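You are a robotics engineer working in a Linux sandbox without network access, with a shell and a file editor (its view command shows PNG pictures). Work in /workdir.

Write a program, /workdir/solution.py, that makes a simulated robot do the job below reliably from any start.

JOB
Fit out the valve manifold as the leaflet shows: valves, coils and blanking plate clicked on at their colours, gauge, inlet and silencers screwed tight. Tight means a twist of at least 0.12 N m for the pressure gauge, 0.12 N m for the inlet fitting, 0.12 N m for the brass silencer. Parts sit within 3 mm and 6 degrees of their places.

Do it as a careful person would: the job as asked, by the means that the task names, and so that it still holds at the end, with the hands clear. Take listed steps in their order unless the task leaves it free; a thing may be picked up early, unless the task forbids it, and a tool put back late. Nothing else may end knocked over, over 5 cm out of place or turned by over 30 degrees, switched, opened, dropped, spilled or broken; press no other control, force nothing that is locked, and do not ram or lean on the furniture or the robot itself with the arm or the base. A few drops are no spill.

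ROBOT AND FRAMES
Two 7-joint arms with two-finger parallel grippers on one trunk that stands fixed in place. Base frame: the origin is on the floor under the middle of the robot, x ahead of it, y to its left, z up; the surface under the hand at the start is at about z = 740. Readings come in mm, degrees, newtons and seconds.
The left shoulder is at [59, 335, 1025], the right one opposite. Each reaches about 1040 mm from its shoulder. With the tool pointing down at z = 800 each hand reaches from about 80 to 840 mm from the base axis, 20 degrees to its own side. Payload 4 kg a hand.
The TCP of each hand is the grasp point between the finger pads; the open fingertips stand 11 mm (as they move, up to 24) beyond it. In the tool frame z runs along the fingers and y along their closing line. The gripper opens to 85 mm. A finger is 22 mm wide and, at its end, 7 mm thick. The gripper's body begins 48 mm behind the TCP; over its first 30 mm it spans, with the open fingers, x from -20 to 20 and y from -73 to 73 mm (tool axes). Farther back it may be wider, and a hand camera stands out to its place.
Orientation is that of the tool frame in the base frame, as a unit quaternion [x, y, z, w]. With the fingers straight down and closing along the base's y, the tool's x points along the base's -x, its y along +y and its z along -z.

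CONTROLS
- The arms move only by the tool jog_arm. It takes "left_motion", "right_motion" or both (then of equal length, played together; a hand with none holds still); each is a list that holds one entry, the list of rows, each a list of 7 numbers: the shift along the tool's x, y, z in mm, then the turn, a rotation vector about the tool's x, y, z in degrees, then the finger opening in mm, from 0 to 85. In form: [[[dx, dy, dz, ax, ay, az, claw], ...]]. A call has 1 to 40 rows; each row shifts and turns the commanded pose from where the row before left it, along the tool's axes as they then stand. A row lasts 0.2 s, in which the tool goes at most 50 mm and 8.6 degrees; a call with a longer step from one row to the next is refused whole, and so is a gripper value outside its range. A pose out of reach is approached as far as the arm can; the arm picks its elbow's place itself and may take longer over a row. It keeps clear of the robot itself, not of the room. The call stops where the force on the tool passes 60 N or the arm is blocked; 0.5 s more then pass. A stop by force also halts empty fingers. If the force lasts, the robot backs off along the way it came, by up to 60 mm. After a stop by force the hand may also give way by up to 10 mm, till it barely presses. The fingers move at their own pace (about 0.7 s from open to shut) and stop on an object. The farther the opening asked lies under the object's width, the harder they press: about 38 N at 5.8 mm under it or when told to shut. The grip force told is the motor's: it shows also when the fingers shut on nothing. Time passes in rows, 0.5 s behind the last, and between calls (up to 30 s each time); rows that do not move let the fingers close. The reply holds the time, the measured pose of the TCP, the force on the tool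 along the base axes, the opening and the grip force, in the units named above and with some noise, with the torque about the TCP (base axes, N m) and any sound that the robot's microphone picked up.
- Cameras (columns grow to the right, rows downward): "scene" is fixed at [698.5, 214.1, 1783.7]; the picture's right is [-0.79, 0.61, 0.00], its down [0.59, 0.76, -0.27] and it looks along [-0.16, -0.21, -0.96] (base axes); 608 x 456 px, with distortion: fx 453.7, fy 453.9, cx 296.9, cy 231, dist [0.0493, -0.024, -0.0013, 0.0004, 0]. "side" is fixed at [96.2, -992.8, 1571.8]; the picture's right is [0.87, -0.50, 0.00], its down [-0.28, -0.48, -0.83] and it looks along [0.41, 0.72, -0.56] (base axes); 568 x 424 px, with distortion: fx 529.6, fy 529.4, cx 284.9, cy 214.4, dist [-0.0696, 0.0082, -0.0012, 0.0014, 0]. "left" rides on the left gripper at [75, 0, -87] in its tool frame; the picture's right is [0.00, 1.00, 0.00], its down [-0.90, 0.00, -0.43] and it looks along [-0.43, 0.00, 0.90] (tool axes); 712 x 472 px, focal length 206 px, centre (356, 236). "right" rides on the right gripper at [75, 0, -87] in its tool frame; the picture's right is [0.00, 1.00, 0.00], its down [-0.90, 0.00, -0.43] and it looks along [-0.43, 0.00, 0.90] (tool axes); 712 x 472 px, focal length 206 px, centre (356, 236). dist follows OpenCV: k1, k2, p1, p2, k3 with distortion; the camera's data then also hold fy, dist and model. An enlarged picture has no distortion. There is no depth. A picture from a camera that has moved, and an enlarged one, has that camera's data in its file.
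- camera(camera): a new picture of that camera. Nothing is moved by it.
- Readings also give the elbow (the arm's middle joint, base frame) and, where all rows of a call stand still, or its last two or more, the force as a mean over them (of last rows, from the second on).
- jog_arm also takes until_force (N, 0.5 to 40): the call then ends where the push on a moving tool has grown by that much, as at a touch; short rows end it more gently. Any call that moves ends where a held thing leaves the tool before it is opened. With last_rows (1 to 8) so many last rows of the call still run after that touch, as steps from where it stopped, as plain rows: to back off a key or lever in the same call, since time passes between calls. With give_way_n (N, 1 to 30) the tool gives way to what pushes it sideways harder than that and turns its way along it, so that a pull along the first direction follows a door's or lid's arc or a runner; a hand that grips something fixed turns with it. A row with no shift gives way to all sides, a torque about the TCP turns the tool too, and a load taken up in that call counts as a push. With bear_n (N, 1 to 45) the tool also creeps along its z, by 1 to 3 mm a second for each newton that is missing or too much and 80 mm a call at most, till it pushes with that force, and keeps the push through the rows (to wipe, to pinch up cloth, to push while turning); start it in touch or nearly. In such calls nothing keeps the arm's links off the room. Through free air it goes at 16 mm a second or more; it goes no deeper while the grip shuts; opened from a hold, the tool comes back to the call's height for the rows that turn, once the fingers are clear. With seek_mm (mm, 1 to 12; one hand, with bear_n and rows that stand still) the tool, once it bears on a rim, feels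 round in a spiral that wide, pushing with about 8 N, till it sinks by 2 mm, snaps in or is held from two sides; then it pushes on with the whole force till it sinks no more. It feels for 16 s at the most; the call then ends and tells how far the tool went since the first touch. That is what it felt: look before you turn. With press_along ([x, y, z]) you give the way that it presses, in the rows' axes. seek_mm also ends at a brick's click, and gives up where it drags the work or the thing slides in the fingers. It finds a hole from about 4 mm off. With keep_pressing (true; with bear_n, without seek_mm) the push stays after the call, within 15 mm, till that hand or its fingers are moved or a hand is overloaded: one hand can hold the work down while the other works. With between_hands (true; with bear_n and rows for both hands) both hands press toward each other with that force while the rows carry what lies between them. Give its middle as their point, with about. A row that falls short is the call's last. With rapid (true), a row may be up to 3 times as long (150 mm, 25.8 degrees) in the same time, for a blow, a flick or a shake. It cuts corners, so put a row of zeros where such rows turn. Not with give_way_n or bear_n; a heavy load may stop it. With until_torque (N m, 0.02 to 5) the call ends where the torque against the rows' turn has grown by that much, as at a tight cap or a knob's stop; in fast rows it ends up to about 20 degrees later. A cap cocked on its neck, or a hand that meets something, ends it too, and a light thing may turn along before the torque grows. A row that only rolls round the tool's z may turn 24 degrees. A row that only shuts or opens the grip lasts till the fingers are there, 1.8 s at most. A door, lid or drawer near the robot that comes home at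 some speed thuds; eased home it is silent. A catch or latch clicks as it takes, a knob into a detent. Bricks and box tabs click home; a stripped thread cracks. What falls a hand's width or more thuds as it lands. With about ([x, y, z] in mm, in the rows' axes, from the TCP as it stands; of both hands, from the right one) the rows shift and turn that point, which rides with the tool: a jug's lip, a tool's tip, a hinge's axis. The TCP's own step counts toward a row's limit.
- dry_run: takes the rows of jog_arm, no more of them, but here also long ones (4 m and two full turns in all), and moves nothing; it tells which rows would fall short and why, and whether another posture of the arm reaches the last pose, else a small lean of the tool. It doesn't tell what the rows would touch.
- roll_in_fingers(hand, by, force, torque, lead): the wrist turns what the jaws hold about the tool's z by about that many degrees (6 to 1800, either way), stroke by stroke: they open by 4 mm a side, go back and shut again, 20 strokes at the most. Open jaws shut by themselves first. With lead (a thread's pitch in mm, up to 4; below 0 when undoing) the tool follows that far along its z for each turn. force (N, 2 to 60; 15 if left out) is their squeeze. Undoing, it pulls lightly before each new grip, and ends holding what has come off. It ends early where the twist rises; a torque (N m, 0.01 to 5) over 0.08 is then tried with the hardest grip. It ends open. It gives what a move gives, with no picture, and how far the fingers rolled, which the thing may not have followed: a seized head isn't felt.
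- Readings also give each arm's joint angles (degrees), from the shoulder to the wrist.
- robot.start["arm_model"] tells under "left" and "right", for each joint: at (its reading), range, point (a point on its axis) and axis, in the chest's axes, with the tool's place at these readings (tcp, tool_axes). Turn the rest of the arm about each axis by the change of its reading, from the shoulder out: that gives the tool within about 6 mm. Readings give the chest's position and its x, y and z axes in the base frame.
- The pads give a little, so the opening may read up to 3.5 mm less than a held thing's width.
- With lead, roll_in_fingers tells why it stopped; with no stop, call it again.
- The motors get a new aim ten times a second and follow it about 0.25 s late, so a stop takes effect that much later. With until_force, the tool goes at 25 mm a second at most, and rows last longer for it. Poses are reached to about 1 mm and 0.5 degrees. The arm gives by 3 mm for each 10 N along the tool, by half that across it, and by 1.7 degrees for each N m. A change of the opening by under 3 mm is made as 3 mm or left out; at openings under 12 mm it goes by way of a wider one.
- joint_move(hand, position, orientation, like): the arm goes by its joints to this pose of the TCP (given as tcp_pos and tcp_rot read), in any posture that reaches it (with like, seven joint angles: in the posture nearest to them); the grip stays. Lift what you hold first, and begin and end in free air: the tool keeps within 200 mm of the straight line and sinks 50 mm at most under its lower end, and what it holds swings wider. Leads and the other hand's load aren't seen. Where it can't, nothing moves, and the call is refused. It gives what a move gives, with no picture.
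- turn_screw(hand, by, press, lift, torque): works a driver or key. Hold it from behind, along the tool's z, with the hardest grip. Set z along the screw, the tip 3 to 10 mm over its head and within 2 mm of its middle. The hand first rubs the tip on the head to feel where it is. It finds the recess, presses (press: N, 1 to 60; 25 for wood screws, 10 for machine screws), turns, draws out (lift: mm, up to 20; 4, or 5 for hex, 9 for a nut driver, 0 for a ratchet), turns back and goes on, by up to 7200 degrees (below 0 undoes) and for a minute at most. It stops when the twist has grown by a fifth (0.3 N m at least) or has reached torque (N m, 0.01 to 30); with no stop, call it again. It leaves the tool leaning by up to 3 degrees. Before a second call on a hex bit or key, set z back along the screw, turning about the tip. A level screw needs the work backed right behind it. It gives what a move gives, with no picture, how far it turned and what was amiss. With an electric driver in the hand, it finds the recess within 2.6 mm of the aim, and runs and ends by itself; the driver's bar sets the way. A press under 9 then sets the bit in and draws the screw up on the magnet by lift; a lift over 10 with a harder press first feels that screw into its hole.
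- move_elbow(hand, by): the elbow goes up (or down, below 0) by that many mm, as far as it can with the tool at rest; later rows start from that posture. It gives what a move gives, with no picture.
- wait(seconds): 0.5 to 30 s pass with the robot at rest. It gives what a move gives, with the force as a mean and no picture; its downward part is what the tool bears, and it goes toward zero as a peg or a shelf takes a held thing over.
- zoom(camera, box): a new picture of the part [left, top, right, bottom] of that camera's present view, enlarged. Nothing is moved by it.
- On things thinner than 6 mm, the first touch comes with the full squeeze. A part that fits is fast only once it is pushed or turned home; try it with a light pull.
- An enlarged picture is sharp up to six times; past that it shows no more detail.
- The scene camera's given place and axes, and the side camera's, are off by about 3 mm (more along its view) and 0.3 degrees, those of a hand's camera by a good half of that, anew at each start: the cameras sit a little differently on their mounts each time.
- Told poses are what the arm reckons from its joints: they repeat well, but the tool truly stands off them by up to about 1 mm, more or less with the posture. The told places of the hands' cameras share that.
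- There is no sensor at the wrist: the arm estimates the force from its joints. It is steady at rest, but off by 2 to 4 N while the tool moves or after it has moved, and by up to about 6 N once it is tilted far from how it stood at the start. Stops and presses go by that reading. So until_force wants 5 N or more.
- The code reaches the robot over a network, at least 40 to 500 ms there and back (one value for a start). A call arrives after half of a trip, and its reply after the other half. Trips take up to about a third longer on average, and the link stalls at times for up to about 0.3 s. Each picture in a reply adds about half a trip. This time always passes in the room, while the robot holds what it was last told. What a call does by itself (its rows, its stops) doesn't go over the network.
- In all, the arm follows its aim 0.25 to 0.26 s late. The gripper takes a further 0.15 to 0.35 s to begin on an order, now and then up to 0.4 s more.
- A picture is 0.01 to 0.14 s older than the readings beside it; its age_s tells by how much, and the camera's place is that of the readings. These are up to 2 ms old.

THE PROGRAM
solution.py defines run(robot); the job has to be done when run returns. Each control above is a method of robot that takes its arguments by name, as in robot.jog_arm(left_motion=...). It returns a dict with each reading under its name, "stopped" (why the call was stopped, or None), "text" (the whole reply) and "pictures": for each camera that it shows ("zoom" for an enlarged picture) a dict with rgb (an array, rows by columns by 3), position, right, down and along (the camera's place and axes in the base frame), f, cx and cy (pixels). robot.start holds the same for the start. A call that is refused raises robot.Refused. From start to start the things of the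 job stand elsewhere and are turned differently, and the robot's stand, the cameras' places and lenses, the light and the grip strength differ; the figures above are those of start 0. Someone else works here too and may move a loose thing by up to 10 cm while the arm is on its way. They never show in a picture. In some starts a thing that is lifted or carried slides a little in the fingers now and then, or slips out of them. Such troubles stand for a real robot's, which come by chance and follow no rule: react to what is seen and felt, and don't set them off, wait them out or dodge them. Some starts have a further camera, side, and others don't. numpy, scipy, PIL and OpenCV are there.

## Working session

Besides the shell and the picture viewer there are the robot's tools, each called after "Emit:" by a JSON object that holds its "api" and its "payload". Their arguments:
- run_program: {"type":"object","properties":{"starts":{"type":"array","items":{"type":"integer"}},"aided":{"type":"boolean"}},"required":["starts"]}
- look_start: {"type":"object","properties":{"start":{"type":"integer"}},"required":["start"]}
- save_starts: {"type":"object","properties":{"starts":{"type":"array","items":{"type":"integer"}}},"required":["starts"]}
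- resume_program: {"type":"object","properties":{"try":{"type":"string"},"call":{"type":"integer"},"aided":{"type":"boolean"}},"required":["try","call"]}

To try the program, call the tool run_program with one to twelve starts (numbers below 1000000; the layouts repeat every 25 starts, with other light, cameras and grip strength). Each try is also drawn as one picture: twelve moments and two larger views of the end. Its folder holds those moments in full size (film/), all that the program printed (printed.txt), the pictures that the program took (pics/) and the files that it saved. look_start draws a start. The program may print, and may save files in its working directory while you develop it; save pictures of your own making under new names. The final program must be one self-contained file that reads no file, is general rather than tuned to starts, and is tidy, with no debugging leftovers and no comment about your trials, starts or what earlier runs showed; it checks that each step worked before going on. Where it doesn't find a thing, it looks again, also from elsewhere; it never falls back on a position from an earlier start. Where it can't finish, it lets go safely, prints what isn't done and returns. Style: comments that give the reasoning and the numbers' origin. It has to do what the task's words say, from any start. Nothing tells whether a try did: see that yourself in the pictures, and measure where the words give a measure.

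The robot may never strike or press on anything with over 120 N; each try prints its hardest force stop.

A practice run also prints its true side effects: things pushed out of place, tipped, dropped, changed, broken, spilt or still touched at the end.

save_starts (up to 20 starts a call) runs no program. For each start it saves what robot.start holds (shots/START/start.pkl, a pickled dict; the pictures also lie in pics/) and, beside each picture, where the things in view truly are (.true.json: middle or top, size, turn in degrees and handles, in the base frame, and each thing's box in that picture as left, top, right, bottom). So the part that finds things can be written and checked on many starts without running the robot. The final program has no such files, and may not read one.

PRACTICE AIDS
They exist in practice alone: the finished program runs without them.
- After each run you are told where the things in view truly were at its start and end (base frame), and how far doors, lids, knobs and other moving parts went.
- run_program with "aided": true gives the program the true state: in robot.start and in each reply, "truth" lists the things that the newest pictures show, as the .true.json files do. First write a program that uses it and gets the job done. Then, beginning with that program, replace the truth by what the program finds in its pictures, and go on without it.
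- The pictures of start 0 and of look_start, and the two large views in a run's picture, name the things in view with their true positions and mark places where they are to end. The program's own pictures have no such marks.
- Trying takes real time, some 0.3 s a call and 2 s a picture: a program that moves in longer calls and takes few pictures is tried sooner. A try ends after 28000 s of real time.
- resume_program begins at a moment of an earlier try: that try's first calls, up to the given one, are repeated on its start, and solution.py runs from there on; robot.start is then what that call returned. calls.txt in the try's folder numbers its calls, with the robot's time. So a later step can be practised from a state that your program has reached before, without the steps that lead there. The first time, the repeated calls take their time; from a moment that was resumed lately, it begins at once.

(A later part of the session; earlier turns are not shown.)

Emit:
{"api": "run_program", "payload": {"starts": [21,22,23,24,518,611]}}

```text
start 21: the program ran to its end; ended at 1397 s after 539 calls; force stops 0; side effects: none; picture: runs/039_start21/film.png
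truly, at the start (base frame, mm): inlet fitting middle [372.0, 280.0, 751.0], turned 40.0 degrees; pressure gauge middle [609.0, 444.0, 759.0], turned 5.0 degrees; brass silencer middle [587.0, 531.0, 750.0], turned 51.0 degrees; brass silencer middle [556.0, 291.0, 750.0], turned -75.0 degrees; red valve middle [720.0, 164.0, 751.0], turned 25.0 degrees; yellow valve middle [685.0, 35.0, 769.0], turned -92.0 degrees; green valve middle [680.0, 297.0, 751.0], turned 124.0 degrees; blanking plate middle [757.0, -31.0, 748.0], turned -176.0 degrees; red coil middle [697.0, -43.0, 753.0], turned -158.0 degrees; yellow coil middle [408.0, -13.0, 753.0], turned 40.0 degrees; green coil middle [664.0, -109.0, 753.0], turned 140.0 degrees; green gear shaft middle [547.0, -667.0, 788.0], turned -90.0 degrees; red gear shaft middle [547.0, -743.0, 788.0], turned -90.0 degrees; white gear shaft middle [637.0, -705.0, 782.0], turned -90.0 degrees; rod end middle [497.0, 665.0, 748.0], turned -90.0 degrees; rod end middle [567.0, 665.0, 748.0], turned -90.0 degrees
truly, at the end (base frame, mm): inlet fitting middle [567.0, 235.0, 776.0], turned 75.0 degrees; pressure gauge middle [567.0, 175.0, 779.0], turned -104.0 degrees; brass silencer middle [541.0, -68.0, 781.0], turned 50.0 degrees; brass silencer middle [593.0, -68.0, 781.0], turned -165.0 degrees; red valve middle [567.0, 110.0, 797.0], turned -90.0 degrees; yellow valve middle [567.0, 70.0, 797.0], turned -90.0 degrees; green valve middle [567.0, 30.0, 797.0], turned -90.0 degrees; blanking plate middle [567.0, -10.0, 776.0], turned -90.0 degrees; red coil middle [584.0, 110.0, 811.0], turned -150.0 degrees; yellow coil middle [584.0, 70.0, 811.0], turned 95.0 degrees; green coil middle [584.0, 30.0, 811.0], turned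 119.0 degrees; green gear shaft middle [547.0, -667.0, 788.0], turned -90.0 degrees; rod end middle [497.0, 665.0, 748.0], turned -90.0 degrees; rod end middle [567.0, 665.0, 748.0], turned -90.0 degrees; red gear shaft middle [547.0, -743.0, 788.0], turned -90.0 degrees; blue cap middle [497.0, 740.0, 745.0], turned -90.0 degrees
rear silencer: done
front silencer: done
inlet fitting: done
pressure gauge: done
red valve: done
yellow valve: done
green valve: done
blanking plate: done
red coil: it slipped out of the fingers
red coil: done
yellow coil: done
green coil: done
The manifold is fitted out.

start 22: the program ran to its end; ended at 1312 s after 535 calls; force stops 0; side effects: none; picture: runs/039_start22/film.png
truly, at the start (base frame, mm): inlet fitting middle [455.0, 100.0, 751.0], turned 121.0 degrees; pressure gauge middle [534.0, 281.0, 759.0], turned -169.0 degrees; brass silencer middle [370.0, 255.0, 750.0], turned -152.0 degrees; brass silencer middle [364.0, 95.0, 750.0], turned -42.0 degrees; red valve middle [673.0, -96.0, 751.0], turned 147.0 degrees; yellow valve middle [672.0, -214.0, 751.0], turned 167.0 degrees; green valve middle [720.0, 2.0, 751.0], turned 45.0 degrees; blanking plate middle [749.0, -190.0, 748.0], turned -12.0 degrees; red coil middle [757.0, -352.0, 753.0], turned 36.0 degrees; yellow coil middle [356.0, -271.0, 753.0], turned 165.0 degrees; green coil middle [682.0, -323.0, 753.0], turned -180.0 degrees
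truly, at the end (base frame, mm): inlet fitting middle [567.0, 35.0, 776.0], turned 60.0 degrees; pressure gauge middle [567.0, -25.0, 779.0], turned 129.0 degrees; brass silencer middle [541.0, -268.0, 781.0], turned 21.0 degrees; brass silencer middle [593.0, -268.0, 781.0], turned -91.0 degrees; red valve middle [567.0, -90.0, 797.0], turned -90.0 degrees; yellow valve middle [567.0, -130.0, 797.0], turned -90.0 degrees; green valve middle [567.0, -170.0, 797.0], turned -90.0 degrees; blanking plate middle [567.0, -210.0, 776.0], turned -90.0 degrees; red coil middle [584.0, -90.0, 811.0], turned -177.0 degrees; yellow coil middle [584.0, -130.0, 811.0], turned 140.0 degrees; green coil middle [584.0, -170.0, 811.0], turned 119.0 degrees; rod end middle [497.0, 465.0, 748.0], turned -90.0 degrees; blue cap middle [497.0, 540.0, 745.0], turned -90.0 degrees; rod end middle [567.0, 465.0, 748.0], turned -90.0 degrees; blue cap middle [577.0, 540.0, 745.0], turned -90.0 degrees; rod end middle [637.0, 465.0, 748.0], turned -90.0 degrees
rear silencer: done
front silencer: done
inlet fitting: the fingers did not close on it
inlet fitting: done
pressure gauge: done
red valve: done
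yellow valve: done
green valve: done
blanking plate: done
red coil: done
yellow coil: done
green coil: done
The manifold is fitted out.

start 23: the program ran to its end; ended at 1294 s after 541 calls; force stops 0; side effects: none; picture: runs/039_start23/film.png
truly, at the start (base frame, mm): inlet fitting middle [515.0, -24.0, 751.0], turned 25.0 degrees; pressure gauge middle [602.0, 406.0, 759.0], turned -73.0 degrees; brass silencer middle [522.0, 338.0, 750.0], turned 178.0 degrees; brass silencer middle [390.0, 187.0, 750.0], turned -111.0 degrees; red valve middle [732.0, 8.0, 751.0], turned 44.0 degrees; yellow valve middle [743.0, -217.0, 751.0], turned 103.0 degrees; green valve middle [710.0, 83.0, 751.0], turned -10.0 degrees; blanking plate middle [764.0, -92.0, 748.0], turned -96.0 degrees; red coil middle [569.0, -256.0, 753.0], turned -142.0 degrees; yellow coil middle [471.0, -257.0, 753.0], turned -39.0 degrees; green coil middle [607.0, -346.0, 753.0], turned 18.0 degrees
truly, at the end (base frame, mm): inlet fitting middle [617.0, 135.0, 776.0], turned -75.0 degrees; pressure gauge middle [617.0, 75.0, 779.0], turned 132.0 degrees; brass silencer middle [591.0, -168.0, 781.0], turned 75.0 degrees; brass silencer middle [643.0, -168.0, 781.0], turned 63.0 degrees; red valve middle [617.0, 10.0, 797.0], turned -90.0 degrees; yellow valve middle [617.0, -30.0, 797.0], turned -90.0 degrees; green valve middle [617.0, -70.0, 797.0], turned -90.0 degrees; blanking plate middle [617.0, -110.0, 776.0], turned -90.0 degrees; red coil middle [634.0, 10.0, 811.0], turned 154.0 degrees; yellow coil middle [634.0, -30.0, 811.0], turned -94.0 degrees; green coil middle [634.0, -70.0, 811.0], turned -42.0 degrees; rod end middle [547.0, 565.0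, 748.0], turned -90.0 degrees; blue cap middle [547.0, 640.0, 745.0], turned -90.0 degrees; rod end middle [617.0, 565.0, 748.0], turned -90.0 degrees; blue cap middle [627.0, 640.0, 745.0], turned -90.0 degrees; rod end middle [687.0, 565.0, 748.0], turned -90.0 degrees
rear silencer: done
front silencer: done
inlet fitting: done
pressure gauge: done
red valve: done
yellow valve: done
green valve: the fingers did not close on it
green valve: done
blanking plate: done
red coil: done
yellow coil: done
green coil: done
The manifold is fitted out.

start 24: the program ran to its end; ended at 1431 s after 524 calls; force stops 0; side effects: none; picture: runs/039_start24/film.png
truly, at the start (base frame, mm): inlet fitting middle [729.0, 136.0, 751.0], turned 127.0 degrees; pressure gauge middle [803.0, 362.0, 759.0], turned -79.0 degrees; brass silencer middle [438.0, 235.0, 750.0], turned -89.0 degrees; brass silencer middle [591.0, 236.0, 750.0], turned -147.0 degrees; red valve middle [717.0, 57.0, 769.0], turned -83.0 degrees; yellow valve middle [757.0, -102.0, 751.0], turned 175.0 degrees; green valve middle [745.0, 261.0, 751.0], turned -14.0 degrees; blanking plate middle [734.0, -7.0, 748.0], turned -103.0 degrees; red coil middle [698.0, -253.0, 753.0], turned 89.0 degrees; yellow coil middle [507.0, -36.0, 753.0], turned -27.0 degrees; green coil middle [512.0, -124.0, 753.0], turned 56.0 degrees
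truly, at the end (base frame, mm): inlet fitting middle [617.0, 185.0, 776.0], turned 42.0 degrees; pressure gauge middle [617.0, 125.0, 779.0], turned -52.0 degrees; brass silencer middle [591.0, -118.0, 781.0], turned 75.0 degrees; brass silencer middle [643.0, -118.0, 781.0], turned 89.0 degrees; red valve middle [617.0, 60.0, 797.0], turned -90.0 degrees; yellow valve middle [617.0, 20.0, 797.0], turned -90.0 degrees; green valve middle [617.0, -20.0, 797.0], turned -90.0 degrees; blanking plate middle [617.0, -60.0, 776.0], turned -90.0 degrees; red coil middle [634.0, 60.0, 811.0], turned -149.0 degrees; yellow coil middle [634.0, 20.0, 811.0], turned -110.0 degrees; green coil middle [634.0, -20.0, 811.0], turned -26.0 degrees; rod end middle [547.0, 615.0, 748.0], turned -90.0 degrees; rod end middle [617.0, 615.0, 748.0], turned -90.0 degrees; blue cap middle [547.0, 690.0, 745.0], turned -90.0 degrees; green gear shaft middle [597.0, -717.0, 788.0], turned -90.0 degrees; blue cap middle [627.0, 690.0, 745.0], turned -90.0 degrees
rear silencer: done
front silencer: done
inlet fitting: done
pressure gauge: done
red valve: done
yellow valve: done
green valve: done
blanking plate: done
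red coil: done
yellow coil: done
green coil: done
The manifold is fitted out.

start 518: the program ran to its end; ended at 1268 s after 511 calls; force stops 0; side effects: none; picture: runs/039_start518/film.png
truly, at the start (base frame, mm): inlet fitting middle [493.0, 308.0, 751.0], turned -168.0 degrees; pressure gauge middle [603.0, 340.0, 759.0], turned -92.0 degrees; brass silencer middle [410.0, 136.0, 750.0], turned -33.0 degrees; brass silencer middle [449.0, 199.0, 750.0], turned -103.0 degrees; red valve middle [687.0, -62.0, 769.0], turned -73.0 degrees; yellow valve middle [648.0, -218.0, 751.0], turned 163.0 degrees; green valve middle [655.0, 62.0, 751.0], turned 165.0 degrees; blanking plate middle [689.0, -137.0, 748.0], turned -91.0 degrees; red coil middle [497.0, -368.0, 753.0], turned 153.0 degrees; yellow coil middle [412.0, -345.0, 753.0], turned -57.0 degrees; green coil middle [395.0, -463.0, 753.0], turned 88.0 degrees; leaflet middle [843.0, -128.0, 873.0], turned -91.0 degrees; rod end middle [497.0, 465.0, 748.0], turned -90.0 degrees; rod end middle [567.0, 465.0, 748.0], turned -90.0 degrees; rod end middle [637.0, 465.0, 748.0], turned -90.0 degrees
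truly, at the end (base frame, mm): inlet fitting middle [567.0, 35.0, 776.0], turned -61.0 degrees; pressure gauge middle [567.0, -25.0, 779.0], turned -65.0 degrees; brass silencer middle [593.0, -268.0, 781.0], turned -90.0 degrees; brass silencer middle [541.0, -268.0, 781.0], turned 74.0 degrees; red valve middle [567.0, -90.0, 797.0], turned -89.0 degrees; yellow valve middle [567.0, -130.0, 797.0], turned -90.0 degrees; green valve middle [567.0, -170.0, 797.0], turned -90.0 degrees; blanking plate middle [567.0, -210.0, 776.0], turned -90.0 degrees; red coil middle [584.0, -90.0, 811.0], turned 16.0 degrees; yellow coil middle [584.0, -130.0, 811.0], turned -108.0 degrees; green coil middle [584.0, -170.0, 811.0], turned 62.0 degrees; rod end middle [497.0, 465.0, 748.0], turned -90.0 degrees; blue cap middle [497.0, 540.0, 745.0], turned -90.0 degrees; rod end middle [567.0, 465.0, 748.0], turned -90.0 degrees; blue cap middle [577.0, 540.0, 745.0], turned -90.0 degrees; rod end middle [637.0, 465.0, 748.0], turned -90.0 degrees
rear silencer: done
front silencer: done
inlet fitting: done
pressure gauge: done
red valve: done
yellow valve: done
green valve: done
blanking plate: done
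red coil: done
yellow coil: done
green coil: done
The manifold is fitted out.

start 611: the program ran to its end; ended at 1560 s after 625 calls; force stops 0; side effects: none; picture: runs/039_start611/film.png
truly, at the start (base frame, mm): inlet fitting middle [734.0, 274.0, 751.0], turned 55.0 degrees; pressure gauge middle [582.0, 360.0, 766.0], turned -90.0 degrees; brass silencer middle [540.0, 252.0, 752.0], turned -91.0 degrees; brass silencer middle [485.0, 230.0, 750.0], turned 78.0 degrees; red valve middle [737.0, 18.0, 751.0], turned -24.0 degrees; yellow valve middle [724.0, -168.0, 751.0], turned -135.0 degrees; green valve middle [705.0, 163.0, 751.0], turned -165.0 degrees; blanking plate middle [663.0, -69.0, 748.0], turned -17.0 degrees; red coil middle [592.0, -254.0, 753.0], turned 155.0 degrees; yellow coil middle [355.0, -159.0, 753.0], turned 176.0 degrees; green coil middle [542.0, -279.0, 753.0], turned -5.0 degrees
truly, at the end (base frame, mm): inlet fitting middle [567.0, 185.0, 776.0], turned 28.0 degrees; pressure gauge middle [567.0, 125.0, 779.0], turned -30.0 degrees; brass silencer middle [593.0, -118.0, 781.0], turned -75.0 degrees; brass silencer middle [541.0, -118.0, 781.0], turned 165.0 degrees; red valve middle [567.0, 60.0, 797.0], turned -90.0 degrees; yellow valve middle [567.0, 20.0, 797.0], turned -90.0 degrees; green valve middle [567.0, -20.0, 797.0], turned -90.0 degrees; blanking plate middle [567.0, -60.0, 776.0], turned -90.0 degrees; red coil middle [584.0, 60.0, 811.0], turned 132.0 degrees; yellow coil middle [584.0, 20.0, 811.0], turned 138.0 degrees; green coil middle [584.0, -20.0, 811.0], turned -26.0 degrees; rod end middle [497.0, 615.0, 748.0], turned -90.0 degrees; rod end middle [567.0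, 615.0, 748.0], turned -90.0 degrees; blue cap middle [497.0, 690.0, 745.0], turned -90.0 degrees; green gear shaft middle [547.0, -717.0, 788.0], turned -90.0 degrees; rod end middle [637.0, 615.0, 748.0], turned -90.0 degrees
rear silencer: it slipped out of the fingers
rear silencer: done
front silencer: done
inlet fitting: done
pressure gauge: done
red valve: done
yellow valve: it slipped out of the fingers
yellow valve: done
green valve: done
blanking plate: done
red coil: done
yellow coil: done
green coil: done
The manifold is fitted out.
```

Emit:
{"api": "run_program", "payload": {"starts": [702,805,908,1217]}}

```text
start 702: the program ran to its end; ended at 1420 s after 526 calls; force stops 0; side effects: none; picture: runs/040_start702/film.png
truly, at the start (base frame, mm): inlet fitting middle [663.0, 283.0, 751.0], turned 154.0 degrees; pressure gauge middle [635.0, 116.0, 759.0], turned -113.0 degrees; brass silencer middle [473.0, 167.0, 750.0], turned -178.0 degrees; brass silencer middle [518.0, 63.0, 750.0], turned 52.0 degrees; red valve middle [742.0, -99.0, 751.0], turned -102.0 degrees; yellow valve middle [694.0, -361.0, 751.0], turned 16.0 degrees; green valve middle [772.0, 4.0, 751.0], turned 54.0 degrees; blanking plate middle [732.0, -187.0, 748.0], turned 169.0 degrees; red coil middle [539.0, -311.0, 753.0], turned -113.0 degrees; yellow coil middle [413.0, -352.0, 753.0], turned 93.0 degrees; green coil middle [586.0, -542.0, 753.0], turned 151.0 degrees
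truly, at the end (base frame, mm): inlet fitting middle [617.0, 35.0, 776.0], turned 50.0 degrees; pressure gauge middle [617.0, -25.0, 779.0], turned 96.0 degrees; brass silencer middle [591.0, -268.0, 781.0], turned 87.0 degrees; brass silencer middle [643.0, -268.0, 781.0], turned -91.0 degrees; red valve middle [617.0, -90.0, 797.0], turned -90.0 degrees; yellow valve middle [617.0, -130.0, 797.0], turned -90.0 degrees; green valve middle [617.0, -170.0, 797.0], turned -90.0 degrees; blanking plate middle [617.0, -210.0, 776.0], turned -90.0 degrees; red coil middle [634.0, -90.0, 811.0], turned 146.0 degrees; yellow coil middle [634.0, -130.0, 811.0], turned 89.0 degrees; green coil middle [634.0, -170.0, 811.0], turned 131.0 degrees; rod end middle [547.0, 465.0, 748.0], turned -90.0 degrees; blue cap middle [547.0, 540.0, 745.0], turned -90.0 degrees; rod end middle [617.0, 465.0, 748.0], turned -90.0 degrees; blue cap middle [627.0, 540.0, 745.0], turned -90.0 degrees; rod end middle [687.0, 465.0, 748.0], turned -90.0 degrees
rear silencer: done
front silencer: done
inlet fitting: done
pressure gauge: done
red valve: done
yellow valve: done
green valve: done
blanking plate: done
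red coil: done
yellow coil: done
green coil: done
The manifold is fitted out.

start 805: the program ran to its end; ended at 1517 s after 598 calls; force stops 0; side effects: none; picture: runs/040_start805/film.png
truly, at the start (base frame, mm): inlet fitting middle [520.0, 17.0, 751.0], turned -118.0 degrees; pressure gauge middle [702.0, 257.0, 759.0], turned 114.0 degrees; brass silencer middle [493.0, 265.0, 750.0], turned 44.0 degrees; brass silencer middle [537.0, 195.0, 750.0], turned 106.0 degrees; red valve middle [750.0, -3.0, 751.0], turned -160.0 degrees; yellow valve middle [733.0, -125.0, 751.0], turned -1.0 degrees; green valve middle [749.0, 103.0, 751.0], turned -140.0 degrees; blanking plate middle [746.0, -59.0, 748.0], turned -92.0 degrees; red coil middle [727.0, -264.0, 753.0], turned 18.0 degrees; yellow coil middle [503.0, -73.0, 753.0], turned -173.0 degrees; green coil middle [526.0, -262.0, 753.0], turned -71.0 degrees
truly, at the end (base frame, mm): inlet fitting middle [617.0, 135.0, 776.0], turned 75.0 degrees; pressure gauge middle [617.0, 75.0, 779.0], turned -110.0 degrees; brass silencer middle [591.0, -168.0, 781.0], turned 165.0 degrees; brass silencer middle [643.0, -168.0, 781.0], turned 82.0 degrees; red valve middle [617.0, 10.0, 797.0], turned -90.0 degrees; yellow valve middle [617.0, -30.0, 797.0], turned -90.0 degrees; green valve middle [617.0, -70.0, 797.0], turned -90.0 degrees; blanking plate middle [617.0, -110.0, 776.0], turned -91.0 degrees; red coil middle [634.0, 10.0, 811.0], turned 72.0 degrees; yellow coil middle [634.0, -30.0, 811.0], turned 153.0 degrees; green coil middle [634.0, -70.0, 811.0], turned -123.0 degrees; rod end middle [547.0, 565.0, 748.0], turned -90.0 degrees; blue cap middle [547.0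, 640.0, 745.0], turned -90.0 degrees; rod end middle [617.0, 565.0, 748.0], turned -90.0 degrees; blue cap middle [627.0, 640.0, 745.0], turned -90.0 degrees; rod end middle [687.0, 565.0, 748.0], turned -90.0 degrees
rear silencer: done
front silencer: it slipped out of the fingers
front silencer: the fingers did not close on it
front silencer: done
inlet fitting: done
pressure gauge: done
red valve: done
yellow valve: done
green valve: done
blanking plate: it slipped out of the fingers
blanking plate: done
red coil: done
yellow coil: done
green coil: done
The manifold is fitted out.

start 908: the program ran to its end; ended at 1860 s after 629 calls; force stops 0; side effects: none; picture: runs/040_start908/film.png
truly, at the start (base frame, mm): inlet fitting middle [711.0, 14.0, 751.0], turned -104.0 degrees; pressure gauge middle [665.0, 262.0, 759.0], turned 67.0 degrees; brass silencer middle [373.0, 162.0, 750.0], turned 110.0 degrees; brass silencer middle [518.0, 206.0, 750.0], turned -96.0 degrees; red valve middle [729.0, -101.0, 751.0], turned -49.0 degrees; yellow valve middle [694.0, -208.0, 751.0], turned 172.0 degrees; green valve middle [716.0, 117.0, 751.0], turned -108.0 degrees; blanking plate middle [702.0, -64.0, 748.0], turned 116.0 degrees; red coil middle [471.0, -286.0, 753.0], turned 21.0 degrees; yellow coil middle [448.0, -94.0, 753.0], turned -54.0 degrees; green coil middle [435.0, -378.0, 753.0], turned 178.0 degrees
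truly, at the end (base frame, mm): inlet fitting middle [567.0, 135.0, 776.0], turned -75.0 degrees; pressure gauge middle [567.0, 75.0, 779.0], turned 177.0 degrees; brass silencer middle [593.0, -168.0, 781.0], turned -75.0 degrees; brass silencer middle [541.0, -168.0, 781.0], turned 75.0 degrees; red valve middle [567.0, 10.0, 797.0], turned -90.0 degrees; yellow valve middle [567.0, -30.0, 797.0], turned -90.0 degrees; green valve middle [567.0, -70.0, 797.0], turned -90.0 degrees; blanking plate middle [567.0, -110.0, 776.0], turned -91.0 degrees; red coil middle [584.0, 10.0, 811.0], turned -18.0 degrees; yellow coil middle [584.0, -30.0, 811.0], turned -35.0 degrees; green coil middle [584.0, -70.0, 811.0], turned 87.0 degrees; rod end middle [497.0, 565.0, 748.0], turned -90.0 degrees; rod end middle [567.0, 565.0, 748.0], turned -90.0 degrees; blue cap middle [497.0, 640.0, 745.0], turned -90.0 degrees; blue cap middle [577.0, 640.0, 745.0], turned -90.0 degrees; rod end middle [637.0, 565.0, 748.0], turned -90.0 degrees
rear silencer: the fingers did not close on it
rear silencer: the fingers did not close on it
rear silencer: done
front silencer: done
inlet fitting: done
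pressure gauge: it is no longer where it was
pressure gauge: done
red valve: done
yellow valve: done
green valve: done
blanking plate: done
red coil: done
yellow coil: done
green coil: done
The manifold is fitted out.

start 1217: the program ran to its end; ended at 1466 s after 542 calls; force stops 0; side effects: none; picture: runs/040_start1217/film.png
truly, at the start (base frame, mm): inlet fitting middle [498.0, 129.0, 751.0], turned -88.0 degrees; pressure gauge middle [574.0, 468.0, 756.0], turned 119.0 degrees; brass silencer middle [466.0, 423.0, 750.0], turned -38.0 degrees; brass silencer middle [462.0, 276.0, 750.0], turned -2.0 degrees; red valve middle [651.0, 154.0, 751.0], turned -172.0 degrees; yellow valve middle [690.0, -89.0, 751.0], turned -18.0 degrees; green valve middle [710.0, 179.0, 751.0], turned 103.0 degrees; blanking plate middle [691.0, 63.0, 748.0], turned -78.0 degrees; red coil middle [571.0, -217.0, 753.0], turned 164.0 degrees; yellow coil middle [460.0, 3.0, 753.0], turned 167.0 degrees; green coil middle [477.0, -79.0, 753.0], turned 136.0 degrees
truly, at the end (base frame, mm): inlet fitting middle [567.0, 235.0, 776.0], turned -75.0 degrees; pressure gauge middle [567.0, 175.0, 779.0], turned -48.0 degrees; brass silencer middle [541.0, -68.0, 781.0], turned 75.0 degrees; brass silencer middle [593.0, -68.0, 781.0], turned 70.0 degrees; red valve middle [567.0, 110.0, 797.0], turned -90.0 degrees; yellow valve middle [567.0, 70.0, 797.0], turned -90.0 degrees; green valve middle [567.0, 30.0, 797.0], turned -90.0 degrees; blanking plate middle [567.0, -10.0, 776.0], turned -90.0 degrees; red coil middle [584.0, 110.0, 811.0], turned 138.0 degrees; yellow coil middle [584.0, 70.0, 811.0], turned -21.0 degrees; green coil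 middle [584.0, 30.0, 811.0], turned 27.0 degrees; green gear shaft middle [547.0, -667.0, 788.0], turned -90.0 degrees; rod end middle [497.0, 665.0, 748.0], turned -90.0 degrees; rod end middle [567.0, 665.0, 748.0], turned -90.0 degrees; red gear shaft middle [547.0, -743.0, 788.0], turned -90.0 degrees; blue cap middle [497.0, 740.0, 745.0], turned -90.0 degrees
rear silencer: done
front silencer: done
inlet fitting: done
pressure gauge: done
red valve: done
yellow valve: done
green valve: done
blanking plate: done
red coil: done
yellow coil: done
green coil: done
The manifold is fitted out.
```

```bash
cd /workdir; cmp solution.py dev/solution_v038.py && echo unchanged; grep -nE "open\(|truth|DROPS|pickle|imwrite" solution.py; cat runs/03[89]_*/printed.txt runs/040_*/printed.txt | sed 's/^[^:]*: //' | sort | uniq -c
```

```text
unchanged
     12 The manifold is fitted out.
    132 done
      1 it is no longer where it was
      1 it is the wrong way round
      8 it slipped out of the fingers
      5 the fingers did not close on it
```

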